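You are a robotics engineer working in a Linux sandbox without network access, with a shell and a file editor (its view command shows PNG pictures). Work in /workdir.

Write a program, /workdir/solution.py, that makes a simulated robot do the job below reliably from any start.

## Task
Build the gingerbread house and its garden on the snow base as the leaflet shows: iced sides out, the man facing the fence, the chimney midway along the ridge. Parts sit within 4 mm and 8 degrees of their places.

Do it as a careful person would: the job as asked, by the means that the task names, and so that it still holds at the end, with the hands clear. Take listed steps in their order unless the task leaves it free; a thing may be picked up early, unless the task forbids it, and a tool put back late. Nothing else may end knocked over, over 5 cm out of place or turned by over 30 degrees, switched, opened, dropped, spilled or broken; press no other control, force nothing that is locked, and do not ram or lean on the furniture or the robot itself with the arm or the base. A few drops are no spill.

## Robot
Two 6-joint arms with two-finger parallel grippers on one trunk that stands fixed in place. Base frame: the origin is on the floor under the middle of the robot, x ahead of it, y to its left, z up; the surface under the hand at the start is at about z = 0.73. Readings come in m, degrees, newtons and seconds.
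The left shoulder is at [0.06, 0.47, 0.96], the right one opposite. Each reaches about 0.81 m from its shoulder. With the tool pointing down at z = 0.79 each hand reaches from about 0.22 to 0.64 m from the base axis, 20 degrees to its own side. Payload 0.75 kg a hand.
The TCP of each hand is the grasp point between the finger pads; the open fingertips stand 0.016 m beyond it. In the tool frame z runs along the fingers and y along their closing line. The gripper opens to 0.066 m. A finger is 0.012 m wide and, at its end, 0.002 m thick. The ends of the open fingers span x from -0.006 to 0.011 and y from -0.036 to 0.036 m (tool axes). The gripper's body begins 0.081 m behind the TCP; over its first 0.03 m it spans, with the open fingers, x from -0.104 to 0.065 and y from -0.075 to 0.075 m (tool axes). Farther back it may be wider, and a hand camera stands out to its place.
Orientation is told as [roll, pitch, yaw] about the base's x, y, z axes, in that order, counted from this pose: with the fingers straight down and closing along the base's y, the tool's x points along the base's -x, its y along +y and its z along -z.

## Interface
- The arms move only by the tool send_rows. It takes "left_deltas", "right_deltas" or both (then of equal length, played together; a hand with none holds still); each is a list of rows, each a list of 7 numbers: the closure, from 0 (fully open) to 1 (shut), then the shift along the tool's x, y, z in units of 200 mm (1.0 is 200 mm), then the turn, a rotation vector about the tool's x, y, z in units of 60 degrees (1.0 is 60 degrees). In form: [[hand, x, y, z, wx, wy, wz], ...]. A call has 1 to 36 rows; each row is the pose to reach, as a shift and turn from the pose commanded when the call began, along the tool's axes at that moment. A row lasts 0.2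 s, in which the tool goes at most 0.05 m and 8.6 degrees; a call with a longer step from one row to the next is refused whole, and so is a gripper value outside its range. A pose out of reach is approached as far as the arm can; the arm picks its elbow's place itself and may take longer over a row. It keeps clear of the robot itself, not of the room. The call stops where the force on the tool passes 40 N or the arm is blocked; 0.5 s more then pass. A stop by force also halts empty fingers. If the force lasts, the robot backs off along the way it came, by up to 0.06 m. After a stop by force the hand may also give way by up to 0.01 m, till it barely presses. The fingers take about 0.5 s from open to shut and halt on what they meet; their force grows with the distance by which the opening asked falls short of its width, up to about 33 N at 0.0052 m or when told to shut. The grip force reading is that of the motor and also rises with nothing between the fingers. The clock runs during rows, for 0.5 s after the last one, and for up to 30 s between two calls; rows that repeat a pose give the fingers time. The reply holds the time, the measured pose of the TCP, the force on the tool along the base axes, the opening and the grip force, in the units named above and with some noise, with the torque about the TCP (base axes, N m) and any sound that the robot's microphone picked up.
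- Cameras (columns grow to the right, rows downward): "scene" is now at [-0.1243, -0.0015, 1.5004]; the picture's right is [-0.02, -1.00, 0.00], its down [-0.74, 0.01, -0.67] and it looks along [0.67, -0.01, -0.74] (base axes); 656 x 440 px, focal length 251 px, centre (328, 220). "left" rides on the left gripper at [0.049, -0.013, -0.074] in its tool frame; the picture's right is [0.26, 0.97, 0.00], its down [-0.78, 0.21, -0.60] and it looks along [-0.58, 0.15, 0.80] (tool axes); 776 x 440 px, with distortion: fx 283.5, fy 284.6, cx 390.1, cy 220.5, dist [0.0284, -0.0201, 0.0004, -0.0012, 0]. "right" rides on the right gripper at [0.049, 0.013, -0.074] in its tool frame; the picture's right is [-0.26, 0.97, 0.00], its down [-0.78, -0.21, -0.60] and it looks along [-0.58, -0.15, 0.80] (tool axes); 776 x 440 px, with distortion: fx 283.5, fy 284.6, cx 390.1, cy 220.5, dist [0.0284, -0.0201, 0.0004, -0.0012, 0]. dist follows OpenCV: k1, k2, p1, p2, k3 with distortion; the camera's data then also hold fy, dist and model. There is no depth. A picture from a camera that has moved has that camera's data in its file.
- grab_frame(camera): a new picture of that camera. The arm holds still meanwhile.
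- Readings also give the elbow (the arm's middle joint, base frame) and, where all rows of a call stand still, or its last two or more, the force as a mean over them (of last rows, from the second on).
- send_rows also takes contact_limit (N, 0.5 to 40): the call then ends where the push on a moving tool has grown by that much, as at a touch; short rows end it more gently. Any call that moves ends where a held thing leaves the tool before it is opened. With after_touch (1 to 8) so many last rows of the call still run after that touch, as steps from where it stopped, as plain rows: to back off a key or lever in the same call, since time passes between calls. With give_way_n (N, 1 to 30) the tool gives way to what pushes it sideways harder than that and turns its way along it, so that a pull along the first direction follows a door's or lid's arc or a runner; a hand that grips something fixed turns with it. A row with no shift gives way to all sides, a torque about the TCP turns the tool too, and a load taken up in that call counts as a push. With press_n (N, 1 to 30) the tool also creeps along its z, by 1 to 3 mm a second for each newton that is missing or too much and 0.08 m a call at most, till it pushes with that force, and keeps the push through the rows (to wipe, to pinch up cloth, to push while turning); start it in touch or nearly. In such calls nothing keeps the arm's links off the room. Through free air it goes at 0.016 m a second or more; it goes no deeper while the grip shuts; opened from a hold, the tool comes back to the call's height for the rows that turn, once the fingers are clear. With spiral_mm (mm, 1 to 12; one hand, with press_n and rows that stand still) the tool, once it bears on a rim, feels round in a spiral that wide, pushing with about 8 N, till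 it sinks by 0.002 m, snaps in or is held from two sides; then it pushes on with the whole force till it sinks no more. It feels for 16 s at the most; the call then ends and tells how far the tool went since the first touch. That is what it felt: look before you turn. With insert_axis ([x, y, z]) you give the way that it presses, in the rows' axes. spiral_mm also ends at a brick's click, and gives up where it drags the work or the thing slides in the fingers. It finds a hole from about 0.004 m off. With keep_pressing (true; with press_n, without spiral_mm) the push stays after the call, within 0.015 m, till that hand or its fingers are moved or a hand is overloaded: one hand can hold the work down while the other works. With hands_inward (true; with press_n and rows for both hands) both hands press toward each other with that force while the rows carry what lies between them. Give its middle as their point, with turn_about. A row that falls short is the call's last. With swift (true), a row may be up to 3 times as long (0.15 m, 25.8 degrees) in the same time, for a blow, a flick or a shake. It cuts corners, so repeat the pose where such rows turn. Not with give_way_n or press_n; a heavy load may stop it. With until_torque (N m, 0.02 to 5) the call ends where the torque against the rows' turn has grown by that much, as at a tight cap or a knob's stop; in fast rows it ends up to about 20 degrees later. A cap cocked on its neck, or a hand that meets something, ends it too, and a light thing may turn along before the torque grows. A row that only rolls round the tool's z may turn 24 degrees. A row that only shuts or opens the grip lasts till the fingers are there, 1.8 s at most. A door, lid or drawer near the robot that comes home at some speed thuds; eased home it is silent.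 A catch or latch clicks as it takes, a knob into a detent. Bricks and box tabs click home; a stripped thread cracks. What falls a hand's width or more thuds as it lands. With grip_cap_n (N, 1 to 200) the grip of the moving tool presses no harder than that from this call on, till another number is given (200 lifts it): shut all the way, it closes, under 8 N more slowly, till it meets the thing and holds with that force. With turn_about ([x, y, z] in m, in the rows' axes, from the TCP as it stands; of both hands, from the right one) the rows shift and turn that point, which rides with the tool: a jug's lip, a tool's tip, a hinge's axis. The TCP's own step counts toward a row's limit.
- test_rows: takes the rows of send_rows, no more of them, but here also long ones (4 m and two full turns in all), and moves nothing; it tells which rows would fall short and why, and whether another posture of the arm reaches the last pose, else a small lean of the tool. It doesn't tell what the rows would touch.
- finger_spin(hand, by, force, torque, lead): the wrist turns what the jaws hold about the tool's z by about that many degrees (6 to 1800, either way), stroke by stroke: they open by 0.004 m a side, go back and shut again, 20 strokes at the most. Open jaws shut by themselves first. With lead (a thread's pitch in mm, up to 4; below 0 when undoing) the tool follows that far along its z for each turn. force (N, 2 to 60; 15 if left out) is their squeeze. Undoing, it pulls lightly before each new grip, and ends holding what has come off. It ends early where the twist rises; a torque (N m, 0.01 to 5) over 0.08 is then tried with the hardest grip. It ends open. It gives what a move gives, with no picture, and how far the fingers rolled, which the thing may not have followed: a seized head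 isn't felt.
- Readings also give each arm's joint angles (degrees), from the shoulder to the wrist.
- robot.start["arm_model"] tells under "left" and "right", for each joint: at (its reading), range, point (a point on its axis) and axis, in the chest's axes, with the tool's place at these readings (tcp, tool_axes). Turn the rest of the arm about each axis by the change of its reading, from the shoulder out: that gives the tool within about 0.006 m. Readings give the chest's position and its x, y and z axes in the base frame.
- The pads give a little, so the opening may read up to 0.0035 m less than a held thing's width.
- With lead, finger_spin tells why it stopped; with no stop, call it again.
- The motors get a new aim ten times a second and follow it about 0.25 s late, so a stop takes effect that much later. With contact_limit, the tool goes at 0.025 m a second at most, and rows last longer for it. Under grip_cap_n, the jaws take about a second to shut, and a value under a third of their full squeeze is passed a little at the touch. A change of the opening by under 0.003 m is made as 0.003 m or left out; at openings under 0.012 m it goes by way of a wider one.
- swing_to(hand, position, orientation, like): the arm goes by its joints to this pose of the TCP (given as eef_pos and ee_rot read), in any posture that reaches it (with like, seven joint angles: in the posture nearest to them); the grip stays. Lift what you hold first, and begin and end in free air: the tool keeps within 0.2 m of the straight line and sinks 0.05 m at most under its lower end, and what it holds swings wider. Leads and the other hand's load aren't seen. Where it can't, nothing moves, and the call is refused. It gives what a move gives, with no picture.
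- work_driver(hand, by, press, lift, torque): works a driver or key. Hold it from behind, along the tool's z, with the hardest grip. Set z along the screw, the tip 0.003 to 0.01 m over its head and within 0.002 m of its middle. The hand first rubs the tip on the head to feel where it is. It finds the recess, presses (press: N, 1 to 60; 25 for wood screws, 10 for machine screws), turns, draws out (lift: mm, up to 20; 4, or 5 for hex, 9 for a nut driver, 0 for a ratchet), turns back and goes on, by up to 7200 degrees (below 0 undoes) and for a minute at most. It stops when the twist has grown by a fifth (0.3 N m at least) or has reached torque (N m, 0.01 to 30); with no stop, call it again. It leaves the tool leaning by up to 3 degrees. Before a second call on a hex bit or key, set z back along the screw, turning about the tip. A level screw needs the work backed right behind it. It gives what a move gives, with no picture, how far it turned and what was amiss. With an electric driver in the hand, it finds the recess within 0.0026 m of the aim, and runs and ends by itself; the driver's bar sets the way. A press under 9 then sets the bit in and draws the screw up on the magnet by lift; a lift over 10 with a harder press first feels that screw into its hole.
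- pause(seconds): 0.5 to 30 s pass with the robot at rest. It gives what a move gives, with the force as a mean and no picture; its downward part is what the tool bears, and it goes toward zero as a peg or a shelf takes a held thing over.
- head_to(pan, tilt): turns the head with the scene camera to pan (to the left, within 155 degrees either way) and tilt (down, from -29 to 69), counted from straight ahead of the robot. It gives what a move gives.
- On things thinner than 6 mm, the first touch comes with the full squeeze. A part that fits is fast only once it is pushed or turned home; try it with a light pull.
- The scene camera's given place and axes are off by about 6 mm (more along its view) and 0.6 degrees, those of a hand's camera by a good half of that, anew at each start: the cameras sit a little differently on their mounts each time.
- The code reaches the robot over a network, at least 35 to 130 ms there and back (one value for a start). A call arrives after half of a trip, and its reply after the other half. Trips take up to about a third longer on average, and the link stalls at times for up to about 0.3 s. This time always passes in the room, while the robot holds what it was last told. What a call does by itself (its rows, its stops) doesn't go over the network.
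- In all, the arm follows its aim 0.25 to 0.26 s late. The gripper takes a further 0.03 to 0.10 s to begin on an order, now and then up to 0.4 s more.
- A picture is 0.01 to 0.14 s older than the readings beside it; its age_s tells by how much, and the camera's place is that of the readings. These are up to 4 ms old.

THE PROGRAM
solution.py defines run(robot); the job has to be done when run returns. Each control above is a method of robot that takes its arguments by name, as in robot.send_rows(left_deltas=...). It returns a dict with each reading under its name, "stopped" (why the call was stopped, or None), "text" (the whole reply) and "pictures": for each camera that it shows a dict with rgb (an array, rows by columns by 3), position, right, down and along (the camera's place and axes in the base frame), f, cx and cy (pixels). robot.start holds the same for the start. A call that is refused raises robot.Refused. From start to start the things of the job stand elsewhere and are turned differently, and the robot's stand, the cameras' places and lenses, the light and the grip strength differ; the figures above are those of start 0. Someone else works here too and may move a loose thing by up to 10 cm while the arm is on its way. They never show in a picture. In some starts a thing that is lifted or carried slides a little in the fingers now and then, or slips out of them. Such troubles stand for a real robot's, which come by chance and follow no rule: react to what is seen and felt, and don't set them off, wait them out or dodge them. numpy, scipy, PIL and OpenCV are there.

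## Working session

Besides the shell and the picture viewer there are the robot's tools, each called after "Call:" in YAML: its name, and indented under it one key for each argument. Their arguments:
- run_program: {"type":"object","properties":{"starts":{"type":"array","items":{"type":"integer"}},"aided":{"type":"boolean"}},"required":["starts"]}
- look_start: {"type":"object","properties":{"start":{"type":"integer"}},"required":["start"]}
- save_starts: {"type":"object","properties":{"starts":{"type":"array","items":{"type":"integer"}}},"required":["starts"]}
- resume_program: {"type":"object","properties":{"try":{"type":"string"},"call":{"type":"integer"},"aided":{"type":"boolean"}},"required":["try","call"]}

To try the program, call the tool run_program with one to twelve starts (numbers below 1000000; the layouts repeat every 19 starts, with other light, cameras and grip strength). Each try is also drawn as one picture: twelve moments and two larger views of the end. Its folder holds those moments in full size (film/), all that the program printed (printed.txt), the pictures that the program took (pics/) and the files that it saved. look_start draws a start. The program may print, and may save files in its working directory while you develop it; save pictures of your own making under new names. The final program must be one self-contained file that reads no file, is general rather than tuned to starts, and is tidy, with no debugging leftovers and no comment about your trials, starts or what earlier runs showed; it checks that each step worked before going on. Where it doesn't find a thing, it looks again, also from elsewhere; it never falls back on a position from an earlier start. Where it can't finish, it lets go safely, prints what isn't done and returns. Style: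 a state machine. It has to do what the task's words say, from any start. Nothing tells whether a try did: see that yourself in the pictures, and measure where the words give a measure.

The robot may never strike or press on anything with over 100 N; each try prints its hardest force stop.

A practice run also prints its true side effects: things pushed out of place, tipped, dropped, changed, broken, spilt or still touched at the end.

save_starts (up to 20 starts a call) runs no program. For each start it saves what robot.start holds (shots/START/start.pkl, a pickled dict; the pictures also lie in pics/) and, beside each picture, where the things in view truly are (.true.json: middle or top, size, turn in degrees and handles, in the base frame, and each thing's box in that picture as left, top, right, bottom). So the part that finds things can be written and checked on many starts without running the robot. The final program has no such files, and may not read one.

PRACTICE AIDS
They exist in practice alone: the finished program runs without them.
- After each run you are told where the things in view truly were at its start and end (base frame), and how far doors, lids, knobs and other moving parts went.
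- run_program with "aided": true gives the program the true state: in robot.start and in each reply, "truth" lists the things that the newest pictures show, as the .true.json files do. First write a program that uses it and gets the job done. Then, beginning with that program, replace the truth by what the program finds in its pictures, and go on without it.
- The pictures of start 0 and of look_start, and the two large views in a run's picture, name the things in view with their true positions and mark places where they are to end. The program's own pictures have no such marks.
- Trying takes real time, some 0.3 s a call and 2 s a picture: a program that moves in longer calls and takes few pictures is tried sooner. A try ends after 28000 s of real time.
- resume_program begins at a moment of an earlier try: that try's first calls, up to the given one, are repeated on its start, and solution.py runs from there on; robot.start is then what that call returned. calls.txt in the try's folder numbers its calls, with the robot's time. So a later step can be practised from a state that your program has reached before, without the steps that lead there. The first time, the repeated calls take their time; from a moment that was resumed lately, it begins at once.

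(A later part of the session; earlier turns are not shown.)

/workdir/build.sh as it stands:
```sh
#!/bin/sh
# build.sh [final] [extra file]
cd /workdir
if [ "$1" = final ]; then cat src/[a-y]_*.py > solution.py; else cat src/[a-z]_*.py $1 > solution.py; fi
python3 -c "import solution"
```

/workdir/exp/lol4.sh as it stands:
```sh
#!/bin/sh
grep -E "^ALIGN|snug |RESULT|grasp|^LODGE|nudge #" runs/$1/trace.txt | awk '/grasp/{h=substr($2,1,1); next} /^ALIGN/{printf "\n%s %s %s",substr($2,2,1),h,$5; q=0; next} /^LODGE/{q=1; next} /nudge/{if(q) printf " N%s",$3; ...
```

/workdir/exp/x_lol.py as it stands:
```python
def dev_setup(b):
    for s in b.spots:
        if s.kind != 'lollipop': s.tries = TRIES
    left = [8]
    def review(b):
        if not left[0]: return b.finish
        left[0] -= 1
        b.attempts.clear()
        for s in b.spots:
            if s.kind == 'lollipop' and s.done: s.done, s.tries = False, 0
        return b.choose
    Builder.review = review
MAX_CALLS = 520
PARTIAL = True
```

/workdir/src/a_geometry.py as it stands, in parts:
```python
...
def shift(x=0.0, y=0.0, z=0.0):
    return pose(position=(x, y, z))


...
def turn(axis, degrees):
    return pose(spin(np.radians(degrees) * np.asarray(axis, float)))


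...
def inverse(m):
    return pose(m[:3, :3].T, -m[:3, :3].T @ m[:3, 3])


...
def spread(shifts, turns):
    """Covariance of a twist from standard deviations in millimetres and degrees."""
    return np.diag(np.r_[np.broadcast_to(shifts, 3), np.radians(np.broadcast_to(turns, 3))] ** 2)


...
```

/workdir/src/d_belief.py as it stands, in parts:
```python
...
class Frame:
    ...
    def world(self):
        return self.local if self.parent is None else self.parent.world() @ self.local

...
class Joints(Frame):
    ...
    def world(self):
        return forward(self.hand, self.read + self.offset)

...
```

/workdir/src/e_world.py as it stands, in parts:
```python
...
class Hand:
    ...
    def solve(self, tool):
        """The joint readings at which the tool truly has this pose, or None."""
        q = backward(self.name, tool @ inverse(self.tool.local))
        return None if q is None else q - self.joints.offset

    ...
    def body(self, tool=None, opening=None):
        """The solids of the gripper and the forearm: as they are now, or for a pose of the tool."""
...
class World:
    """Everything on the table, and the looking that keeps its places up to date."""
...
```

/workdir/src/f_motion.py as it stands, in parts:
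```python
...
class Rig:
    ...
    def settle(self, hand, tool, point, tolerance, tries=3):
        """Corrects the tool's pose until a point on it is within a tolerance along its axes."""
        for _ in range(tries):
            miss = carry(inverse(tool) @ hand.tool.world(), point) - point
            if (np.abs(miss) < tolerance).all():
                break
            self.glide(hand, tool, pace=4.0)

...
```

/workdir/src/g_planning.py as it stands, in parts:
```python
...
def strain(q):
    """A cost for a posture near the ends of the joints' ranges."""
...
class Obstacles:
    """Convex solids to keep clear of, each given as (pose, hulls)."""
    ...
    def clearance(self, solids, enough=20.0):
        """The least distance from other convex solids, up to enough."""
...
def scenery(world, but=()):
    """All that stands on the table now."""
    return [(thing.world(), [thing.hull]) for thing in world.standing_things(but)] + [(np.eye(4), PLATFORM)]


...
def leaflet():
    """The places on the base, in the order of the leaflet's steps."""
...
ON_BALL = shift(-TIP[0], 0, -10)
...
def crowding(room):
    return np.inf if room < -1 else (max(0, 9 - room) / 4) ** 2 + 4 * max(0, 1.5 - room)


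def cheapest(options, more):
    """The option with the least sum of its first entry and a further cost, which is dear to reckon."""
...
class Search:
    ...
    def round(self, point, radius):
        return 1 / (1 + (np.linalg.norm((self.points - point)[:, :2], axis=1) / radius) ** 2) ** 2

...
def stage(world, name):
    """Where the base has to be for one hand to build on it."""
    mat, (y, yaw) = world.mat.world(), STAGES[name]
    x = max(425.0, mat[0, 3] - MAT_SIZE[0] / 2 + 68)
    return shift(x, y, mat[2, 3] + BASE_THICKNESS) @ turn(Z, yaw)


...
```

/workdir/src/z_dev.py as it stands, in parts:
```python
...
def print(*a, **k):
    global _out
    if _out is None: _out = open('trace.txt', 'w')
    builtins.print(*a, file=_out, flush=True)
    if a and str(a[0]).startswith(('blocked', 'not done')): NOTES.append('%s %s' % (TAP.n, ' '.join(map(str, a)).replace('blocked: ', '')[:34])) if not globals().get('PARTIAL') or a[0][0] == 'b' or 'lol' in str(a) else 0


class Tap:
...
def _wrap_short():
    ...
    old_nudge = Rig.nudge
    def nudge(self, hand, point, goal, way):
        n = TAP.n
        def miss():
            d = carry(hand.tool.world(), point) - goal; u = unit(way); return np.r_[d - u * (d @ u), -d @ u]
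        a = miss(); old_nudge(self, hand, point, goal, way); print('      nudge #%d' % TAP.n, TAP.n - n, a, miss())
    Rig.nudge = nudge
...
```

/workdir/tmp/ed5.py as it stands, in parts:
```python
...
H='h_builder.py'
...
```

```bash
cd /workdir && python3 - <<'E'
import re
p='src/z_dev.py'; s=open(p).read()
s=s.replace("def nudge(self, hand, point, goal, way):","def nudge(self, hand, point, goal, way, *more):").replace("old_nudge(self, hand, point, goal, way);","old_nudge(self, hand, point, goal, way, *more);")
open(p,'w').write(s)
E
./build.sh exp/x_lol.py; sed -n 286,310p src/g_planning.py; cat src/e_world.py
```

```text
def ball_grasps(part):
    """Grasps of a lollipop's ball from any side but that of its stick."""
    tools = [turn(Z, twirl) @ turn(X, 180) @ turn(Y, tilt) @ turn(Z, roll) @ shift(-TIP[0], 0, -11.5)
             for twirl, tilt, roll in product(range(0, 360, 15), range(45, 136, 15), range(0, 360, 15))]
    return [Grasp(tool, 22.0, 3 * tool[2, 1] ** 2 + tool[2, 2] ** 2, play=12.0)
            for tool in tools if abs(tool[2, 1]) < 0.55] if part.name == "lollipop" else []


def crowding(room):
    return np.inf if room < -1 else (max(0, 9 - room) / 4) ** 2 + 4 * max(0, 1.5 - room)


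def cheapest(options, more):
    """The option with the least sum of its first entry and a further cost, which is dear to reckon."""
    best = (np.inf, None)
    for option in sorted(options, key=lambda option: option[0]):
        if option[0] >= best[0]:
            break
        best = min(best, (option[0] + more(*option[1:]), option[1:]), key=lambda entry: entry[0])
    return best


def taking(hand, part, grasp):
    """The tool's pose for taking a part, and its lean: a plate in a slot follows a little of that."""
    tool = part.world() @ grasp.tool
# ---------------------------------------------------------------- the kit and its leaflet

def standing(x, y, z, yaw):
    """A plate on edge; at a yaw of 0 its iced face looks along -y."""
    return shift(x, y, z) @ turn(Z, yaw) @ turn(X, 90)


def on_slope(side):
    return standing(0, 35, 118, 90 * side) @ turn(X, -45) @ shift(0, -92, 3)


SHAPES = {"wall": wall_shape(), "front gable": gable_shape(True), "back gable": gable_shape(False),
          "roof": roof_shape(), "chimney": chimney_shape(), "forked tree": tree_shape(True),
          "pointed tree": tree_shape(False), "lollipop": lollipop_shape(), "man": man_shape(),
          "fence": fence_shape()}

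ONE_SIDED = ("wall", "front gable", "man", "fence")

# The racks stand on the mat, and the parts are packed into them like this.
RACKS = {
    "plate rack": (shift(5, 300, 14), rack_shape(300, 150, [rectangle(x, 0, 8, 128) for x in range(-130, 131, 52)])),
    "garden rack": (shift(-11, -313, 14), rack_shape(250, 200, [rectangle(x, 0, 8, 180) for x in (-105, -40, 25)]
                                                  + [rectangle(90, 57, 8, 66)])),
    "block": (shift(145, -315.5, 30), [Slab(rectangle(0, 0, 24, 105), -30, 0, WHITE, flank=SHADE,
                                            holes=[disc(0, y, 2.7, 8) for y in (-32.5, 32.5)])])}
PACKING = [("wall", "plate rack", standing(-130, 0, -3, -90)), ("wall", "plate rack", standing(-78, 0, -3, -90)),
           ("roof", "plate rack", standing(-26, 0, -14, -90)), ("roof", "plate rack", standing(26, 0, -14, -90)),
           ("back gable", "plate rack", standing(78, 0, -14, -90)),
           ("front gable", "plate rack", standing(130, 0, -14, -90)),
           ("chimney", "garden rack", standing(95, -45, 0, -90)), ("man", "garden rack", standing(90, 57, -3, -90))]
for side in (-1, 1):
    PACKING += [("fence", "garden rack", standing(-105, 49 * side, -3, -90)),
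                ("forked tree", "garden rack", standing(-40, 45 * side, -3, -90)),
                ("pointed tree", "garden rack", standing(25, 45 * side, -14, -90)),
                ("lollipop", "block", shift(0, 32.5 * side, 28))]

TABLE_HEIGHT, MAT_SIZE, MAT_THICKNESS, BASE_THICKNESS = 730.0, (314, 842), 8.0, 16.0
FLEX = spread(1.0, 0.35)
TIP = np.array([3.7, 0, 16])


def lying(shifts, turns):
    """The spread of a thing that rests flat on a level top."""
    return spread((shifts, shifts, 0.2), (0.08, 0.08, turns))


# Ever wider allowances for a thing's having moved since it was last seen.
RESTING = (lying(0.3, 0.1), lying(6, 3), lying(30, 10))
STANDING = (spread(0.2, 0.3), spread(3, 5))
SLIDING = (spread((0.25, 0.1, 0.25), (0.25, 0.5, 0.12)), spread((2.5, 0.1, 2.5), (2.5, 5, 1.2)),
           spread((7, 0.1, 7), (3, 15, 1.5)))


def gripper(tool, opening):
    return [(tool, PALM)] + [(tool @ shift(y=side * opening / 2), FINGERS[side]) for side in (-1, 1)]


class Part(Thing):
    """A piece of the kit. A lollipop is loose in its block and rolls, so it is always looked for."""

    def __init__(self, belief, kind, rack, local):
        super().__init__(belief, kind, SHAPES[kind], rack, local, spread(0.8, 1.2))
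        self.radius = np.linalg.norm(self.hull.corners - self.middle, axis=1).max()
        self.colour = RED if kind == "lollipop" else GREEN if "tree" in kind else BROWN
        self.located, self.strayed, self.searches = kind != "lollipop", False, 0


class Hand:
    """The frames of one hand, from its joints to its camera."""

    def __init__(self, belief, name):
        self.name, self.opening, self.held, self.grasp = name, FULL_OPENING, None, None
        self.view, self.calibrations, self.squeeze = None, 0, 0.0
        self.joints = Joints(belief, name)
        self.tool = Frame(belief, self.joints, np.eye(4), FLEX)
        self.camera = Frame(belief, self.tool, camera_mount(name), spread((2, 2, 4.5), 0.25))

    def place_at(self, read):
        """Takes new joint readings; what was known of the arm's flex fades as it moves."""
        memory = np.exp(-np.linalg.norm(read - self.joints.read) / 1.5)
        self.joints.read = read
        self.tool.local = from_twist(to_twist(self.tool.local) * memory)
        self.joints.belief.loosen(self.tool, FLEX * (1 - memory ** 2), memory)

    def grips(self):
        return self.squeeze > 2.5 and self.opening > 1.5

    def solve(self, tool):
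        """The joint readings at which the tool truly has this pose, or None."""
        q = backward(self.name, tool @ inverse(self.tool.local))
        return None if q is None else q - self.joints.offset

    def tool_at(self, read):
        return forward(self.name, read + self.joints.offset) @ self.tool.local

    def body(self, tool=None, opening=None):
        """The solids of the gripper and the forearm: as they are now, or for a pose of the tool."""
        tool = self.tool.world() if tool is None else tool
        solids, q = gripper(tool, self.opening if opening is None else opening), backward(self.name, tool)
        if q is not None:
            _, points, axes = chain(self.name, q)
            solids.append((pose(np.c_[np.cross(axes[2], axes[3]), axes[2], axes[3]], points[3]), ARM))
        return solids


class World:
    """Everything on the table, and the looking that keeps its places up to date."""

    def __init__(self):
        self.belief, self.rng = Belief(), np.random.default_rng(0)
        self.hands = {name: Hand(self.belief, name) for name in HANDS}
        self.head = SimpleNamespace(view=None, camera=Frame(self.belief, None, np.eye(4), spread(6, 0.6)))
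        top = TABLE_HEIGHT + MAT_THICKNESS
        mat = [Slab(rectangle(0, 0, *MAT_SIZE), -MAT_THICKNESS, 0, MAT, step=8)]
        self.mat = Thing(self.belief, "mat", mat, None, shift(470, 30, top), spread((70, 30, 3), (0.1, 0.1, 3)))
        self.base = Thing(self.belief, "base", base_shape(), self.mat, shift(z=BASE_THICKNESS), lying(80, 30))
        self.base.located = False
        self.racks = {name: Thing(self.belief, name, pieces, self.mat, local, lying(3, 1))
                      for name, (local, pieces) in RACKS.items()}
        self.parts = [Part(self.belief, kind, self.racks[rack], local) for kind, rack, local in PACKING]
        self.things = [self.mat, self.base, *self.racks.values(), *self.parts]
        self.table, self.backdrop = (
            Thing(self.belief, name, [Slab(outline, -30, high, WOOD, step=80)], self.mat, np.eye(4), spread(0, 0))
            for name, outline, high in (("table", rectangle(0, 0, 900, 1500), -MAT_THICKNESS),
                                        ("backdrop", rectangle(MAT_SIZE[0] / 2 + 200, 0, 160, 1500), 260)))

    def other(self, hand):
        return next(other for other in self.hands.values() if other is not hand)

    def holder(self):
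        return next((hand for hand in self.hands.values() if hand.held), None)

    def slacks(self, thing):
        if any(hand.held is thing for hand in self.hands.values()):
            return [about(inverse(thing.local) @ shift(*TIP), slack) for slack in SLIDING]
        return STANDING if thing in self.parts else RESTING[:1] if thing is self.mat else RESTING

    def lose(self, part):
        part.settle(self.mat, inverse(self.mat.world()) @ part.world(), spread(5, 10))
        part.located, part.searches = False, 0

    def standing_things(self, but=()):
        return [thing for thing in self.things + [self.table, self.backdrop] if thing.located and thing not in but]

    def surroundings(self, camera, but=None):
        """All that a camera may see besides one thing, in the camera's frame."""
        solids = [(thing.world(), thing.pieces) for thing in self.standing_things([but, self.table, self.backdrop])]
        solids += [solid for hand in self.hands.values() for solid in hand.body()] + [(np.eye(4), PLATFORM)]
        into = inverse(camera.world())
        return [(into @ place, pieces) for place, pieces in solids]

    def heights(self, points):
        """The height of the topmost surface at some places on the table."""
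        eye, loads = np.r_[points.mean(0), TABLE_HEIGHT + 1e5], [hand.held for hand in self.hands.values()]
        solids = [(shift(*-eye) @ thing.world(), thing.pieces) for thing in self.standing_things([self.backdrop, *loads])]
        return np.maximum(eye[2] - 1e5 * cast(lifted(points - eye[:2], -1e5), solids)[0], TABLE_HEIGHT)

    def floor(self, near, reach=120):
        """A function that gives the height of the broad tops under points near a place."""
        grid = np.mgrid[-reach:reach + 1:2, -reach:reach + 1:2].reshape(2, -1).T + near[:2]
        heights = cv2.erode(self.heights(grid).reshape(reach + 1, -1), np.ones((5, 5)))

        def height(points):
            cells = np.clip((points[..., :2] - near[:2] + reach + 1) // 2, 0, reach).astype(int)
            return heights[cells[..., 0], cells[..., 1]]
        return height

    def match(self, sight, thing, slack=0.0):
        expected = inverse(sight.camera.world()) @ thing.world()
        prior = self.belief.doubt(sight.camera, thing) + slack
        return Match(sight.view, expected, prior, thing.pieces, self.surroundings(sight.camera, thing), self.rng)

    def observe(self, sights, thing, slacks=(0.0,)):
        """Refines a thing's place, and all that hangs on it; returns the evidence that it is there."""
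        options = []
        for rank, slack in enumerate(slacks):
            matches = [self.match(sight, thing, slack) for sight in sights]
            options.append((sum(match.evidence for match in matches) - 3 * rank, -rank, matches))
            if all(match.settled() for match in matches):
                break
        evidence, rank, matches = max(options)
        if evidence <= 0:
            return evidence
        self.belief.loosen(thing, slacks[-rank])
        total = 0.0
        for k in np.argsort([-match.evidence for match in matches]):
            match = self.match(sights[k], thing) if total else matches[k]
            total += match.evidence
            if match.evidence > 0:
                self.belief.absorb(sights[k].camera, thing, match.place, match.prior, match.covariance)
        return total

    def hunt(self, sights, thing, guesses, doubt):
        """Tries guesses of a thing's place on its parent, and observes it at the best of them."""
        before, options = thing.local, []
        for guess in guesses:
            thing.settle(thing.parent, guess, doubt)
            matches = [self.match(sight, thing) for sight in sights]
            match, sight = max(zip(matches, sights), key=lambda pair: pair[0].evidence)
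            found = to_twist(inverse(thing.world()) @ sight.camera.world() @ match.place)
            options.append((sum(match.evidence for match in matches), -len(options),
                            guess @ from_twist(doubt @ np.linalg.solve(match.prior, found))))
        thing.settle(thing.parent, max(options)[2] if max(options)[0] > 0 else before, doubt)
        return self.observe(sights, thing)

    def rethink_hold(self, hand):
        """Looks in both hands' pictures for the held part swung round the fingers, or turned over."""
        part = hand.held
        guesses = [turn_about(TIP, Y, angle) @ part.local for angle in (0, -25, 25, -50, 50)]
        guesses += [part.local @ turn_about(part.middle, axis, 180)
                    for axis in ((X, Y, Z) if part.name == "roof" else (Y,) if part.name in ONE_SIDED else ())]
        return self.hunt(list(self.hands.values()), part, guesses, about(part.middle, spread(3, 6)))

    def clues(self, sight):
        table = (inverse(sight.camera.world()) @ self.table.world(), self.table.pieces)
        return Clues(sight.view, sight.camera.world(), self.surroundings(sight.camera) + [table])

    def identify(self, part, clues, near):
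        """Puts a part where it best explains some pictures near a point; returns the evidence."""
        sketch, doubt = Sketch(part.pieces, part.middle, part.radius, part.colour), about(part.middle, spread(2.5, 4))
        guesses = sketch.guesses(clues, self.floor(near), near, self.rng)
        evidence = [sum(Match(clue.view, inverse(clue.camera) @ guess, doubt, part.pieces, clue.solids, self.rng).evidence
                        for clue in clues) for guess in guesses]
        part.settle(self.mat, inverse(self.mat.world()) @ guesses[np.argmax(evidence)], doubt)
        part.strayed = True
        return max(evidence)

    def calibrate(self, hand):
        """Finds how the camera sits on the hand from the finger tips in its picture."""
        prior = self.belief.doubt(hand.camera, hand.tool)
        tips = [FingerTip(side, hand.opening) for side in (-1, 1)]
        match = Match(hand.view, inverse(hand.camera.local), prior, tips, [], self.rng)
        if match.quality >= 0.6:
            self.belief.absorb(hand.camera, hand.tool, match.place, prior, match.covariance)
        return match.quality >= 0.6
```

Call:
run_program:
  starts: [2,18]
  aided: true

```text
start 2: the program ran to its end; ended at 644 s after 526 calls; force stops 0; side effects: house pop is still touched; picture: runs/026_start2/film.png
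truly, at the start (base frame, m): snow base middle [0.449, -0.002, 0.746], turned -117.0 degrees; gingerbread side wall middle [0.357, 0.335, 0.776], turned -90.0 degrees; gingerbread side wall middle [0.409, 0.335, 0.776], turned -90.0 degrees; gingerbread front gable middle [0.617, 0.335, 0.797], turned -90.0 degrees; gingerbread back gable middle [0.565, 0.335, 0.797], turned -90.0 degrees; gingerbread roof panel middle [0.461, 0.335, 0.784], turned -90.0 degrees; gingerbread roof panel middle [0.513, 0.335, 0.784], turned -90.0 degrees; gingerbread chimney middle [0.567, -0.325, 0.773], turned -90.0 degrees; forked tree half middle [0.432, -0.235, 0.771], turned -90.0 degrees; pointed tree half middle [0.497, -0.235, 0.774], turned -90.0 degrees; forked tree half middle [0.432, -0.325, 0.771], turned -90.0 degrees; pointed tree half middle [0.497, -0.325, 0.774], turned -90.0 degrees; gingerbread fence middle [0.367, -0.231, 0.76], turned -90.0 degrees; gingerbread fence middle [0.367, -0.329, 0.76], turned -90.0 degrees; gingerbread man middle [0.562, -0.223, 0.771], turned -90.0 degrees; red lollipop middle [0.629, -0.315, 0.772], turned -90.0 degrees
truly, at the end (base frame, m): snow base middle [0.43, 0.004, 0.746], turned -41.0 degrees; gingerbread side wall middle [0.357, 0.335, 0.776], turned -90.0 degrees; gingerbread side wall middle [0.409, 0.335, 0.776], turned -90.0 degrees; gingerbread front gable middle [0.617, 0.335, 0.797], turned -90.0 degrees; gingerbread back gable middle [0.565, 0.335, 0.797], turned -90.0 degrees; gingerbread roof panel middle [0.461, 0.335, 0.784], turned -90.0 degrees; gingerbread roof panel middle [0.513, 0.335, 0.784], turned -90.0 degrees; forked tree half middle [0.432, -0.235, 0.771], turned -90.0 degrees; forked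 tree half middle [0.432, -0.325, 0.771], turned -90.0 degrees; gingerbread fence middle [0.367, -0.231, 0.76], turned -90.0 degrees; gingerbread fence middle [0.367, -0.329, 0.76], turned -90.0 degrees; gingerbread man middle [0.562, -0.223, 0.771], turned -90.0 degrees; red lollipop middle [0.396, 0.128, 0.817], turned 66.0 degrees; red lollipop middle [0.561, -0.016, 0.777], turned 27.0 degrees; gingerbread board middle [0.487, 0.035, 0.749], turned -90.0 degrees
NOTES 91 left lolli j1 BAD; 132 left lolli j1 BAD; 165 left lolli j1 BAD; 210 left lolli j1 BAD; 285 right loll j1 BAD; 318 right loll j1 BAD; 350 right loll j1 BAD; 385 right loll j1 BAD; 418 right loll j1 BAD; 450 right loll j1 BAD; 479 right loll j1 BAD; 525 not done: left lollipop; 525 not done: right lollipop
OFF ['left lolli', 'right loll'] calls 526 t 644.1 real 971 cpu 84

start 18: the program ran to its end; ended at 664 s after 523 calls; force stops 0; side effects: house pop is still touched; house pop does not stay where it was left; picture: runs/026_start18/film.png
truly, at the start (base frame, m): snow base middle [0.451, 0.016, 0.746], turned -172.0 degrees; gingerbread side wall middle [0.357, 0.335, 0.776], turned -90.0 degrees; gingerbread side wall middle [0.409, 0.335, 0.776], turned -90.0 degrees; gingerbread front gable middle [0.617, 0.335, 0.797], turned -90.0 degrees; gingerbread back gable middle [0.565, 0.335, 0.797], turned -90.0 degrees; gingerbread roof panel middle [0.461, 0.335, 0.784], turned -90.0 degrees; gingerbread roof panel middle [0.513, 0.335, 0.784], turned -90.0 degrees; gingerbread chimney middle [0.567, -0.325, 0.773], turned -90.0 degrees; forked tree half middle [0.432, -0.235, 0.771], turned -90.0 degrees; pointed tree half middle [0.497, -0.235, 0.774],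 turned -90.0 degrees; forked tree half middle [0.432, -0.325, 0.771], turned -90.0 degrees; pointed tree half middle [0.497, -0.325, 0.774], turned -90.0 degrees; gingerbread fence middle [0.367, -0.231, 0.76], turned -90.0 degrees; gingerbread fence middle [0.367, -0.329, 0.76], turned -90.0 degrees; gingerbread man middle [0.562, -0.223, 0.771], turned -90.0 degrees; red lollipop middle [0.629, -0.315, 0.772], turned -90.0 degrees
truly, at the end (base frame, m): snow base middle [0.429, -0.004, 0.746], turned -40.0 degrees; gingerbread side wall middle [0.357, 0.335, 0.776], turned -90.0 degrees; gingerbread side wall middle [0.409, 0.335, 0.776], turned -90.0 degrees; gingerbread front gable middle [0.617, 0.335, 0.797], turned -90.0 degrees; gingerbread back gable middle [0.565, 0.335, 0.797], turned -90.0 degrees; gingerbread roof panel middle [0.461, 0.335, 0.784], turned -90.0 degrees; gingerbread roof panel middle [0.513, 0.335, 0.784], turned -90.0 degrees; gingerbread chimney middle [0.567, -0.325, 0.773], turned -90.0 degrees; forked tree half middle [0.432, -0.235, 0.771], turned -90.0 degrees; pointed tree half middle [0.497, -0.235, 0.774], turned -90.0 degrees; forked tree half middle [0.432, -0.325, 0.771], turned -90.0 degrees; gingerbread fence middle [0.367, -0.231, 0.76], turned -90.0 degrees; gingerbread fence middle [0.367, -0.329, 0.76], turned -90.0 degrees; gingerbread man middle [0.562, -0.223, 0.771], turned -90.0 degrees; red lollipop middle [0.395, 0.118, 0.777], turned -128.0 degrees; red lollipop middle [0.556, -0.02, 0.785], turned 111.0 degrees
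NOTES 118 left lolli j1 BAD; 154 left lolli j1 BAD; 189 left lolli j1 BAD; 237 left lolli j1 BAD; 384 right loll j1 BAD; 425 right loll j1 BAD; 461 right loll j1 BAD; 499 right loll j1 BAD; 522 not done: right lollipop
OFF ['right loll'] calls 523 t 664.3 real 1026 cpu 79
```

```bash
cd /workdir && exp/lol4.sh 026_start2; echo; exp/lol4.sh 026_start18
```

```text
l r 71 N0 ball [0.8 1.8 1.1] tip [-0.1 1.2] hop [-0. 0.2 -0.1] y [-0.9 -0.4] => False [4.8 8.2] [2.5 4.1 0.6] 
l l 107 N5 ball [1.8 1. 1.2] tip [1.3 1. ] hop [0.1 1.6 0.1] y [0. 1.] => False [3.9 6.5] [3.7 1.2 0.2] 
l l 146 N2 ball [1.6 1.1 0.6] tip [1. 0.8] hop [-0.2 -0.1 0.2] y [0. 1.] => False [3.8 6.3] [3.5 1.4 0.2] 
l l 178
l l 187 N6 ball [2.5 0.7 1.5] tip [1.4 1.2] hop [0.3 2.2 0. ] y [0. 1.] => False [3.1 5.3] [3. 0.5 0.3] 
l l 223 N3 ball [1.6 1.4 1. ] tip [1.1 0.6] hop [-0.1 0. 0. ] y [0. 1.] => True [1.4 1.8] [1. 0.8 0.3] 
r r 264 N1 ball [1.1 1.5 1.6] tip [0.5 0.7] hop [0.1 0.8 2. ] y [-1. 0.] => False [3.7 7.5] [-1.8 -3.2 0.6] 
r r 299 N1 ball [1.3 1.5 1.1] tip [0.6 0.1] hop [-1.4 -0.1 -0.1] y [-1. 0.3] => False [4.2 6.9] [0.3 4.1 0.7] 
r r 331 N1 ball [1.6 0.9 1.8] tip [0.2 1.1] hop [-0.1 -0.3 0.1] y [-1. -0.3] => False [4.5 7.8] [2.9 3.5 0.5] 
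r r 364 N1 ball [1. 2. 2.5] tip [-0.3 1.4] hop [0.8 -0.2 -0.3] y [-1. -0.3] => False [4.5 7.8] [2.8 3.4 0.6] 
r r 399 N1 ball [1.4 0.9 3.1] tip [0.4 0.7] hop [0.4 0. 0.5] y [-1. -0.3] => False [3.4 5.7] [3.1 1.2 0.6] 
r r 433 N0 ball [0.5 0.2 1.3] tip [-0.5 -0.3] hop [1.3 -0.5 -0.2] y [-1. -0.3] => False [3.8 6.9] [3.7 0. 0.5] 
r r 464 N0 ball [1.2 1.4 1.8] tip [0.5 0.9] hop [-0. -0.4 -0.1] y [-0.7 0.7] => False [4.9 8.2] [4.2 2.4 0.8] 
l l 495 N2 ball [1.3 1. 0.8] tip [1. 0.7] hop [0. 0.1 0.2] y [-0. 1.] => True [1.5 2. ] [0.9 1.1 0.3] 

l r 97 N1 ball [1.7 0.1 1.6] tip [0.8 0.3] hop [0.2 0.3 0.2] y [-1. -0.3] => False [5. 8.5] [3.4 3.7 0.3] 
l l 134 N3 ball [1.8 1.1 0.8] tip [1.4 0.9] hop [-0.6 -0.6 0.2] y [0. 1.] => False [3.6 5.2] [3.4 -1. 0.3] 
l l 169 N3 ball [0.9 0.7 2.5] tip [-0.3 0.5] hop [0.8 0.1 -0.1] y [0.3 1. ] => False [3.1 6. ] [3. -0.2 0.4] 
l l 205
l l 218 N0 ball [0.7 1. 1.9] tip [0.3 -0.1] hop [-0.7 -1.2 0.4] y [-0. 1.] => False [4.8 7.7] [3.2 3.6 0.2] 
l l 252
l l 258 N1 ball [1.2 1.5 0.8] tip [1.3 1.3] hop [-0. 0.2 0.1] y [-0.2 1. ] => True [1.3 1.1] [0.7 1. 0.5] 
r r 294 N6 ball [0.1 1.3 2.7] tip [0.7 1.2] hop [1.9 0.1 0.1] y [-1. 0.1] => True [1. 0.4] [0.6 0.6 0.6] 
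l l 332 N0 ball [0.9 0.7 0.4] tip [0.1 0.3] hop [-0.2 -0.3 0.3] y [0.3 1. ] => True [1.3 2.1] [0.5 1.2 0.4] 
r r 367 N0 ball [1.3 0.4 0.9] tip [0.7 0.3] hop [-0.3 0.5 0.4] y [-1. 0.3] => False [5.1 8.7] [2.4 4.4 0.6] 
r r 400 N1 ball [0.7 1.1 0.9] tip [0.2 1. ] hop [0.5 0.3 0.6] y [-0.9 0.5] => False [3.5 6.1] [-3.3 0.9 0.6] 
r r 439 N4 ball [1.4 1.2 0.8] tip [1.2 -1.4] hop [0.7 0.4 0. ] y [-1. 0.2] => False [4.1 6.6] [1.6 3.8 0.6] 
r r 477 N6 ball [0. 1.4 1.2] tip [1.2 0.7] hop [1.6 0.7 1.5] y [-0.9 0.5] => False [4.7 8.3] [-1.7 4.4 0.7] 
r r 514
```

```bash
cd /workdir && grep -h "RESULT.*lollipop" runs/02[0-6]_start*/trace.txt | grep -v "true None" | sed 's/.*RESULT //; s/jams [0-9]//; s/  */ /g; s/lollipop //' | awk '{print}' | sort | cut -c1-110 | head -90
```

```text
left False [ 5.7 10.9] [ 3.8 -4.3 -0. ] true [ 3.7 -4.6 0.5 -0. 11. ]
left False [ 6.3 10.5] [-4.2 -4.7 0.7] true [-4.1 -4.3 0.5 -0. 11. ]
left False [0. 0.] [0. 0. 0.] true [ 3.1 7.2 -14.5 0. 81. ]
left False [0. 0.] [0. 0. 0.] true [128.1 52.8 -21.5 0. 63. ]
left False [2.8 6.9] [ 2.7 -0.6 0.5] true [ 2.2 -1.3 0.5 -0. 6. ]
left False [3.1 5.3] [3. 0.5 0.3] true [ 3.8 1.1 0.6 -0. 6. ]
left False [3.1 5.5] [-3. -0.1 0.4] true [-3.2 -0.8 0.6 -0. 6. ]
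left False [3.1 6. ] [ 3. -0.2 0.4] true [3.4 0.2 0.6 0. 6. ]
left False [3.2 5.7] [ 3. -0.9 0.3] true [ 2.4 -1.5 0.6 -0. 6. ]
left False [3.3 5.1] [ 3.2 -0.7 0.2] true [ 3.2 -0.9 0.6 0. 6. ]
left False [3.4 5.3] [-3.2 -1.1 0.3] true [-2.6 -1.6 0.6 -0. 6. ]
left False [3.4 6.1] [3.3 0.9 0.4] true [ 3.4 0.6 0.6 -0. 6. ]
left False [3.4 6.6] [-0.2 -3.4 0.4] true [ 0.1 -3.3 0.6 0. 7. ]
left False [3.5 5.7] [-3.2 1.4 0.4] true [-2.2 1.2 0.6 0. 6. ]
left False [3.5 6.3] [-1.2 -3.2 0.4] true [-1.2 -3.2 0.5 -0. 7. ]
left False [3.6 5.2] [ 3.4 -1. 0.3] true [ 3.3 -1.2 0.6 -0. 6. ]
left False [3.6 5.8] [-3.6 -0.1 0.2] true [-4.1 0.1 0.5 -0. 7. ]
left False [3.8 6.3] [3.5 1.4 0.2] true [ 3.9 2.5 0.6 -0. 7. ]
left False [3.9 6.5] [3.7 1.2 0.2] true [4.6 1.7 0.6 0. 7. ]
left False [4. 5.9] [-0.1 -3.8 1.1] true [-0.9 -3.8 0.5 -0. 7. ]
left False [4.4 5.8] [-1.5 -4.1 0.5] true [-1.2 -3.2 0.5 0. 7. ]
left False [4.4 6.2] [-4.1 -1.5 0.3] true [-4.2 -1.3 0.5 -0. 8. ]
left False [4.7 8.1] [-3.9 2.5 0.3] true [-4. 2.1 0.5 0. 9. ]
left False [4.8 7.7] [ 3.2 -3.6 0.5] true [ 3.7 -3. 0.6 0. 9. ]
left False [4.8 7.7] [3.2 3.6 0.2] true [ 3. 3.8 0.6 -0. 9. ]
left False [4.8 8.2] [2.5 4.1 0.6] true [ 3.4 4.7 0.6 -0. 9. ]
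left False [5. 8.5] [3.4 3.7 0.3] true [3. 3.8 0.6 0. 9. ]
left False [5.1 8.1] [-3.4 -3.8 0.2] true [-2.9 -4.4 0.6 -0. 9. ]
left False [5.5 8.8] [-3.6 -4.1 0.3] true [-3.1 -4.3 0.5 0. 10. ]
left True [0.6 1. ] [0.4 0.2 0.5] true [ 0.4 -0.5 0.6 -0. 0. ]
left True [0.9 0.1] [-0.1 0. 0.9] true [-0.6 1. 0.5 0. 0. ]
left True [1.1 1.9] [-1.1 -0. 0.2] true [-1. -0.3 0.6 0. 2. ]
left True [1.2 0.6] [-0.8 0.7 0.5] true [-1.3 -0.2 0.5 -0. 0. ]
left True [1.3 1.1] [0.7 1. 0.5] true [ 1.4 1.1 0.6 -0. 1. ]
left True [1.3 2.1] [0.5 1.2 0.4] true [-0. 1.2 0.6 -0. 2. ]
left True [1.4 1.2] [-0.8 1. 0.6] true [-1.1 1.2 0.5 -0. 1. ]
left True [1.4 1.8] [1. 0.8 0.3] true [1.7 1.9 0.6 0. 2. ]
left True [1.5 1.7] [-0.3 1.3 0.7] true [-0.8 1.1 0.6 -0. 2. ]
left True [1.5 2. ] [0.9 1.1 0.3] true [ 1. 1.3 0.6 -0. 2. ]
left True [1.8 2.3] [1.3 1.2 0.5] true [ 1.4 1.5 0.6 -0. 2. ]
left True [2.5 3.8] [2.1 1.4 0.3] true [2.5 1.5 0.6 0. 4. ]
right False [ 6.5 10.6] [-4.5 -4.7 0.4] true [-3.7 -3.7 0.6 -0. 11. ]
right False [3.4 5.7] [0.7 3.3 0.6] true [ 1.4 3.1 0.6 -0. 6. ]
right False [3.6 5.5] [3.6 0. 0.3] true [ 3.2 0.4 0.6 -0. 7. ]
right False [3.7 5.7] [ 3.6 -0.8 0.3] true [ 3.2 0.4 0.6 -0. 7. ]
right False [3.7 6.5] [3. 2.1 0.6] true [3.4 2.2 0.6 0. 7. ]
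right False [3.7 7.5] [-1.8 -3.2 0.6] true [-1.3 -3.7 0.6 0. 7. ]
right False [4.5 7.1] [2.4 3.8 0.6] true [ 2.8 3. 0.6 -0. 8. ]
right False [4.6 7.7] [1.9 4.1 0.6] true [ 2.9 4.4 0.6 -0. 9. ]
right False [4.7 7.3] [0.1 4.7 0.4] true [-0.5 5.1 0.6 -0. 9. ]
right False [4.9 8.3] [-3.5 3.4 0.6] true [-3.4 4.1 0.6 -0. 9. ]
right False [5.1 8.5] [3.3 3.9 0.6] true [ 3.5 3.6 0.6 -0. 9. ]
right False [5.1 9. ] [3.9 3.3 0.4] true [ 3.5 3.6 0.6 -0. 10. ]
right False [5.1 9.1] [-3.1 4. 0.3] true [-3.4 4.1 0.6 -0. 10. ]
right False [5.5 8.9] [-0.7 -5.4 0.6] true [-0.1 -3.5 0.6 -0. 9. ]
right True [1. 0.4] [0.6 0.6 0.6] true [0.3 0. 0.6 0. 0. ]
```

```bash
cd /workdir && cat src/d_belief.py && sed -n 1,157p src/a_geometry.py | grep -E "^def |^[A-Z_]+ =" && grep -n "def lollipop_shape" -A8 src/b_shapes.py && cat res.py
```

```text
# ---------------------------------------------------------------- what is believed to be where

class Belief:
    """One Kalman filter over the errors of the arms, the cameras and all things' places."""

    def __init__(self):
        self.frames, self.covariance = [], np.zeros((0, 0))

    def enrol(self, frame):
        self.frames.append(frame)
        self.covariance = np.pad(self.covariance, (0, 6))
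        return slice(len(self.covariance) - 6, len(self.covariance))

    def loosen(self, frame, noise, memory=1.0):
        self.covariance[frame.rows] *= memory
        self.covariance[:, frame.rows] *= memory
        self.covariance[frame.rows, frame.rows] += noise

    def link(self, observer, frame):
        """How all errors twist a frame, in its own axes, as the observer sees it."""
        return adjoint(inverse(frame.world())) @ (frame.influence() - observer.influence())

    def doubt(self, observer, frame):
        link = self.link(observer, frame)
        return link @ self.covariance @ link.T + spread(0.1, 0.04)

    def absorb(self, observer, frame, place, prior, posterior):
        """Takes in that the frame's place was refined from the prior to the posterior."""
        gain = self.covariance @ self.link(observer, frame).T @ np.linalg.inv(prior)
        for _ in range(3):
            errors = gain @ to_twist(inverse(inverse(observer.world()) @ frame.world()) @ place)
            for other in self.frames:
                other.correct(errors[other.rows])
        self.covariance -= gain @ (prior - posterior) @ gain.T
        self.covariance = (self.covariance + self.covariance.T) / 2


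class Frame:
    """A pose that rides on a parent frame (or on the room) and is known within some spread."""

    def __init__(self, belief, parent, local, doubt):
        self.belief, self.rows = belief, belief.enrol(self)
        self.settle(parent, local, doubt)

    def settle(self, parent, local, doubt, pivot=np.eye(4)):
        self.parent, self.local = parent, local
        self.belief.loosen(self, about(pivot, doubt), memory=0.0)

    def world(self):
        return self.local if self.parent is None else self.parent.world() @ self.local

    def twists(self):
        return adjoint(self.world())

    def influence(self):
        out = np.zeros((6, len(self.belief.covariance))) if self.parent is None else self.parent.influence()
        out[:, self.rows] = self.twists()
        return out

    def correct(self, error):
        self.local = self.local @ from_twist(error)


class Joints(Frame):
    """An arm's end, by its joint readings and their unknown offsets."""

    def __init__(self, belief, hand):
        super().__init__(belief, None, np.eye(4), np.diag(np.radians([1.2, 2, 2.2, 2, 2.2, 2]) ** 2))
        self.hand, self.read, self.offset = hand, np.zeros(6), np.zeros(6)

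    def world(self):
        return forward(self.hand, self.read + self.offset)

    def twists(self):
        return joint_twists(self.hand, self.read + self.offset)

    def slopes(self, point):
        """How fast each joint moves a point that rides on the arm's end."""
        twists = self.twists()
        return twists[:3] + np.cross(twists[3:].T, point).T

    def correct(self, error):
        self.offset = self.offset + error


class Thing(Frame):
    def __init__(self, belief, name, pieces, parent, local, doubt):
        super().__init__(belief, parent, local, doubt)
        self.name, self.pieces, self.located = name, pieces, True
        self.hull = Hull(np.vstack([piece.cloud(5.0) for piece in pieces]))
        self.middle = (self.hull.skin.min(0) + self.hull.skin.max(0)) / 2

    def centre(self):
        return carry(self.world(), self.middle)


HANDS = ("left", "right")
def pose(rotation=np.eye(3), position=(0, 0, 0)):
def shift(x=0.0, y=0.0, z=0.0):
def spin(vector):
def turn(axis, degrees):
def turn_about(point, axis, degrees):
def inverse(m):
def carry(m, points):
def from_twist(twist):
def to_twist(m):
def adjoint(m):
def blend(a, b, share):
def gap(a, b):
def heading(m):
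def wrap(degrees):
def unit(vectors):
def spread(shifts, turns):
def about(place, doubt):
SHOULDER = {"left": np.array([60.0, 470, 960]), "right": np.array([60.0, -470, 960])}
JOINT_SIGNS = {"left": np.array([-1, 1, 1, -1, 1, -1]), "right": np.ones(6)}
JOINT_LOW = np.radians([-120, -100, 22, -165, 14, -170])
JOINT_HIGH = np.radians([120, 68, 165, 165, 122, 170])
FINGERS_DOWN = np.diag([-1.0, 1, -1])
FULL_OPENING = 66.0
def chain(hand, q):
def forward(hand, q):
def joint_twists(hand, q):
def backward(hand, tool):
def joint_margin(q):
def camera_mount(hand):
297:def lollipop_shape():
298-    """Its origin is the middle of the ball and its stick runs along -z."""
299-    band = Slab(disc(0, 0, 11.5, 32), -3, 3, WHITE, marks=[(RED, disc(0, 0, 10.5, 32))], both_faces=True)
300-    return [Ball(10.85, RED), band, Slab(disc(0, 0, 2), -58, -10, STICK)]
301-
302-
303-def base_shape():
304-    outline = mirrored(arc(123, -97, 15, -90, 0, 6), arc(123, 97, 15, 0, 90, 6))
305-    holes, marks = [rectangle(-36, -52, 19.6, 8)], []
"""res.py RUN call [state] [max_calls] [extra.py]: builds solution.py to resume at that snapshot"""
import sys,pickle,base64,os
run,n=sys.argv[1],int(sys.argv[2]); state=sys.argv[3] if len(sys.argv)>3 else 'choose'
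L=pickle.load(open(f'/workdir/runs/{run}/log.pkl','rb')); key=[k for k in L['snaps'] if k[0]<=n and k[1]==state][-1]
s='RESUME=(%r,%r)\nMAX_CALLS=%s\n'%(base64.b64encode(L['snaps'][key]),state,sys.argv[4] if len(sys.argv)>4 else 1600)
if len(sys.argv)>5: s+=open(sys.argv[5]).read()
open('/workdir/tmp/x.py','w').write(s); os.system('/workdir/build.sh tmp/x.py'); print(key,len(s))
```

```bash
cd /workdir && grep -h "held" runs/026_start*/trace.txt | awk '{print $NF}' | sort | uniq -c; grep -E "^(POST|ALIGN|INSERT|LODGE|RELEASE|INSPECT|CHOOSE)|grasp" runs/026_start2/trace.txt | sed -n '1,9p;46,56p' | cut -c1-120; python3 - <<'E'
import pickle
L=pickle.load(open('/workdir/runs/026_start2/log.pkl','rb'))
print([k for k in L['snaps'] if k[1]=='post'])
L=pickle.load(open('/workdir/runs/026_start18/log.pkl','rb'))
print([k for k in L['snaps'] if k[1]=='post'])
E
```

```text
     46 19.8
     19 20.1
     17 20.2
     12 20.4
      9 20.8
CHOOSE [None] call 18 t=42 real=40 cpu=5
CHOOSE [left lollipop] call 25 t=58 real=60 cpu=12
CHOOSE [left lollipop] call 34 t=86 real=87 cpu=18
CHOOSE [left lollipop] call 55 t=133 real=153 cpu=22
    grasp right [  3.5   0.9  10.  163.1  21.5 -59.4] 1.3 final [ 631.7 -318.3  768.5]
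POST [left lollipop] call 67 t=153 real=173 cpu=23
ALIGN [left lollipop] call 71 t=160 real=183 cpu=25
INSERT [left lollipop] call 81 t=172 real=199 cpu=26
LODGE [left lollipop] call 84 t=174 real=205 cpu=26
    grasp right [  1.7   0.5  10.5 168.8  22.2 -45.2] 0.7 final [ 637.4 -253.3  771.9]
POST [right lollipop] call 260 t=370 real=534 cpu=50
ALIGN [right lollipop] call 264 t=374 real=542 cpu=52
INSERT [right lollipop] call 274 t=386 real=558 cpu=53
LODGE [right lollipop] call 277 t=389 real=566 cpu=53
RELEASE [right lollipop] call 281 t=391 real=573 cpu=54
INSPECT [right lollipop] call 283 t=395 real=579 cpu=54
CHOOSE [right lollipop] call 285 t=395 real=581 cpu=55
    grasp right [   1.7   -0.5   10.5 -168.8   22.2   45.2] 0.7 final [556.5 -17.8 776.4]
POST [right lollipop] call 297 t=409 real=596 cpu=55
ALIGN [right lollipop] call 299 t=409 real=599 cpu=56
[(67, 'post'), (103, 'post'), (144, 'post'), (176, 'post'), (221, 'post'), (260, 'post'), (297, 'post'), (329, 'post'), (362, 'post'), (397, 'post'), (431, 'post'), (461, 'post'), (491, 'post')]
[(94, 'post'), (130, 'post'), (166, 'post'), (202, 'post'), (250, 'post'), (290, 'post'), (328, 'post'), (363, 'post'), (398, 'post'), (437, 'post'), (475, 'post'), (511, 'post')]
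```

```bash
cd /workdir && cat dev.py | head -50; cat exp/dry.py | head -40
```

```text
import glob,pickle,time,os
_d=os.path.dirname(os.path.abspath(__file__))
for _f in sorted(glob.glob(_d+'/src/[a-z]_*.py')): exec(compile(open(_f).read(),_f,'exec'))
np.set_printoptions(precision=2,suppress=True,linewidth=200)
def save(n,im): cv2.imwrite('/workdir/tmp/'+n,np.ascontiguousarray(im[:,:,::-1]))
def canvas(view,k=2): return cv2.resize(view.rgb.astype(np.uint8),None,fx=k,fy=k,interpolation=cv2.INTER_CUBIC)
def draw(im,m,k=2):
    px=m.outline.project(m.place)[0]; fit=getattr(m,'fitting',np.zeros(len(px),bool))
    if len(fit)!=len(px): fit=np.zeros(len(px),bool)
    for p,f in zip(px,fit): cv2.circle(im,tuple(int(v) for v in np.rint(((p+.5)*k-.5)*8)),8,(0,255,0) if f else (255,0,255),-1,cv2.LINE_AA,3)
def tile(ims,nc,flip=False):
    ims=[np.ascontiguousarray(i[::-1,::-1]) if flip else i for i in ims]
    while len(ims)%nc: ims.append(ims[0]*0)
    return np.vstack([np.hstack(ims[r:r+nc]) for r in range(0,len(ims),nc)])
def info(m): return 'q%.2f s%.0f/%.0f z%.1f'%(m.quality,m.support,m.expected_support,getattr(m,'surprise',-1))
def brief(M): return np.r_[M[:3,3],np.degrees(to_twist(M)[3:])]
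def rectify(v,CO,ext,res,z=0):
    U,V=np.meshgrid(np.arange(ext[0],ext[1],res),np.arange(ext[3],ext[2],-res)); pc=carry(CO,np.stack([U,V,U*0+z],-1))
    uv=v.pixels(pc).astype(np.float32); uv[(pc[...,2]<10)|(np.abs(pc[...,:2]).max(-1)>1.7*pc[...,2])]=-10
    return cv2.remap(v.rgb.astype(np.uint8),uv[...,0],uv[...,1],cv2.INTER_CUBIC)
def grid(im,ext,res,step=10):
    im=np.ascontiguousarray(im); o=im.copy()
    for u in np.arange(np.ceil(ext[0]/step)*step,ext[1],step):
        x=int(round((u-ext[0])/res)); cv2.line(o,(x,0),(x,9999),(0,255,255),1)
        for a in (im,o): cv2.putText(a,'%d'%u,(x+2,12),0,0.4,(255,255,0),1)
    for w in np.arange(np.ceil(ext[2]/step)*step,ext[3],step):
        y=int(round((ext[3]-w)/res)); cv2.line(o,(0,y),(9999,y),(0,255,255),1)
        for a in (im,o): cv2.putText(a,'%d'%w,(2,y-2),0,0.4,(255,255,0),1)
    return cv2.addWeighted(im,0.7,o,0.3,0)
import json
class Run:
    def __init__(s,name):
        s.name=name; s.L=pickle.load(open(f'/workdir/runs/{name}/log.pkl','rb')); s.calls=s.L['calls']; s.obs=s.L['obs']
        fs=sorted([f for f in glob.glob(f'/workdir/runs/{name}/pics/*.png') if '/000_' not in f],key=lambda f:int(f.split('/')[-1].split('_')[0]))
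        s.files=dict(zip([i+1 for i,c in enumerate(s.calls) if c[0]=='grab_frame'][::-1],fs[::-1]))
    def camera(s,n): return s.calls[n-1][1]['camera']
    def picture(s,n): return dict(s.calls[n-1][2]['pictures'][s.camera(n)],rgb=cv2.imread(s.files[n])[:,:,::-1] if n in s.files else np.zeros((440,656 if s.camera(n)=="scene" else 776,3)))
    def view(s,n): return View(s.picture(n))
    def state(s,n): return [x for x in s.L['states'] if x[2]<n][-1][:2]
    def snaps(s): return list(s.L['snaps'])
    def builder(s,n,name=None):
        key=[k for k in s.L['snaps'] if k[0]<=n and name in (None,k[1])][-1]
        return restore(s.L['snaps'][key],None,lambda who,k: s.view(k) if k else None)
print=builtins.print
np.set_printoptions(precision=2,suppress=True,linewidth=200)
"""Dry run on a kinematic fake robot with perfect, stubbed vision.  dry.py dx [extra file]"""
import sys,os,pickle,time; sys.path.insert(0,'/workdir'); os.chdir('/workdir/tmp')
import solution as S; from solution import *
from builtins import print
S0=pickle.load(open('/workdir/shots/2/start.pkl','rb'))
dx=float(sys.argv[1]); yaw=float(sys.argv[2]) if len(sys.argv)>2 else -117
S.lag=lambda hand,q,way: np.zeros(6)
class Fake:
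    Refused=KeyError
    def __init__(s):
        s.q={h:read_joints(S0,h) for h in HANDS}; s.o=dict.fromkeys(HANDS,66.); s.t=0; s.start=dict(s.rep(),pictures=S0['pictures'])
    def rep(s):
        r=dict(stopped=None,text='',t=s.t)
        for h in HANDS:
            M=forward(h,s.q[h]); r[h+'_eef_pos']=M[:3,3]/1000; r[h+'_ee_rot']=Rotation.from_matrix(M[:3,:3]@FINGERS_DOWN).as_euler('xyz',degrees=True)
            r[h+'_joint angles']=np.insert(np.degrees(s.q[h]*JOINT_SIGNS[h]),2,0); r[h+'_opening']=s.o[h]/1000; r[h+'_contact_force']=np.zeros(3)
        return r
    def send_rows(s,**k):
        for h in HANDS:
            if h+'_deltas' in k:
                c=prev=forward(h,s.q[h]); rows=k[h+'_deltas']; s.t+=0.2*len(rows)+.5
                for r in rows:
                    M=c@from_twist(np.array(r[1:])*np.repeat([200,np.radians(60)],3)); d=gap(prev,M); prev=M
                    if d[0]>50 or d[1]>8.6: print('STEP',d)
                    q=backward(h,M)
                    if joint_margin(q)<-4: print('RANGE',h,None if q is None else np.degrees(q).round())
                s.q[h]=q; want=66*(1-r[0])
                if want>0 or s.o[h]>0 and not (B[0].world.hands[h].held): s.o[h]=want
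                if want==0 and 'grip_cap_n' in k: s.o[h]=B[0].grasp.width
        return s.rep()
    def head_to(s,**k): return s.rep()
    def pause(s,**k): return s.rep()
    def grab_frame(s,camera):
        p=dict(S0['pictures'][camera])
        if camera!='scene':
            C=forward(camera,s.q[camera])@camera_mount(camera); p.update(position=C[:3,3]/1000,right=C[:3,0],down=C[:3,1],along=C[:3,2])
        return dict(s.rep(),pictures={camera:p})
B=[]
S.DRY=True
def observe(self,sights,thing,*a,**k): return 20.0
```

```bash
cd /workdir && cat > exp/pinchfeas.py <<'E'
from dev import *
def built(dx,yaw=None):
    w=World(); w.mat.local=shift(487+dx,35,738); w.base.located=True
    B=stage(w,'right')
    if yaw is not None: B=shift(*B[:3,3])@turn(Z,yaw)
    w.base.local=inverse(w.mat.world())@B
    spots=leaflet(); used=[]
    for s in spots:
        p=next(p for p in w.parts if p.name==s.kind and p not in used); used.append(p); s.part=p
        if s.kind in('man','fence'): continue
        p.settle(w.base,s.local,spread(1,1)); p.located=True; s.done=True
    return w,spots
if __name__=='__main__':
  for dx in (0,50):
    w,spots=built(dx); print(dx,w.base.world()[:3,3])
    for s in spots:
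        if s.kind!='lollipop': continue
        obs=Obstacles(scenery(w,[s.part])); H=w.base.world()@s.local
        for ax in (0,90,45,135):
            for h in w.hands.values():
                opts=[]
                for flip,dev_,tilt,sway in product((0,180),(-15,0,15),range(-50,51,10),range(-40,41,10)):
                    tool=H@turn(Z,ax-90+flip+dev_)@turn(X,180)@turn(X,sway)@turn(Y,-tilt)@ON_BALL
                    opts.append((strain(h.solve(tool))+(tilt/35)**2+(sway/20)**2+(dev_/12)**2,tool,flip,dev_,tilt,sway))
                c,f=cheapest(opts,lambda tool,*a: crowding(min(obs.clearance(h.body(tool@shift(z=-b),40),9) for b in (0,20))))
                print(s.name,ax,h.name,round(c,1),f and f[1:])
E
PYTHONPATH=/workdir python3 exp/pinchfeas.py | grep -v "inf None"
```

```text
Traceback (most recent call last):
  File "/workdir/exp/pinchfeas.py", line 1, in <module>
    from dev import *
  File "/workdir/dev.py", line 3, in <module>
    for _f in sorted(glob.glob(_d+'/src/[a-z]_*.py')): exec(compile(open(_f).read(),_f,'exec'))
                                                       ~~~~^^^^^^^^^^^^^^^^^^^^^^^^^^^^^^^^^^^^
  File "/workdir/src/a_geometry.py", line 11, in <module>
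    import cv2
ModuleNotFoundError: No module named 'cv2'
```

```bash
cd /workdir && echo $PYTHONPATH; PYTHONPATH=/workdir:$PYTHONPATH python3 exp/pinchfeas.py | grep -v "inf None"
```

```text
0 [425.   0. 754.]
left lollipop 0 left 0.1 (180, 0, 0, 0)
left lollipop 0 right 1.7 (180, 0, -30, -10)
left lollipop 90 left 0.3 (180, 0, 0, 10)
left lollipop 90 right 3.9 (0, 0, 0, 30)
left lollipop 45 left 0.3 (180, 0, 0, -10)
left lollipop 45 right 1.8 (0, 0, 20, 20)
left lollipop 135 left 0.1 (180, 0, 10, 0)
left lollipop 135 right 1.9 (0, 0, -30, 20)
right lollipop 0 right 1.6 (180, 0, -30, 10)
right lollipop 90 left 21.6 (0, -15, -40, -40)
right lollipop 90 right 3.7 (180, 0, 0, -30)
right lollipop 45 right 1.9 (180, 0, -30, -20)
right lollipop 135 right 1.8 (180, 0, 20, -20)
50 [448.   0. 754.]
left lollipop 0 left 0.1 (180, 0, 0, 0)
left lollipop 0 right 2.6 (180, 0, -40, -10)
left lollipop 90 left 0.3 (180, 0, 0, 10)
left lollipop 90 right 4.7 (0, 0, 0, 30)
left lollipop 45 left 0.3 (180, 0, 0, -10)
left lollipop 45 right 2.8 (0, 0, 20, 30)
left lollipop 135 left 0.1 (180, 0, 10, 0)
left lollipop 135 right 2.2 (0, 0, -30, 20)
right lollipop 0 right 2.5 (180, 0, -40, 10)
right lollipop 90 right 5.7 (180, 0, 0, -30)
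right lollipop 45 right 3.0 (180, 0, -30, -20)
right lollipop 135 right 3.4 (180, 0, 20, -30)
```

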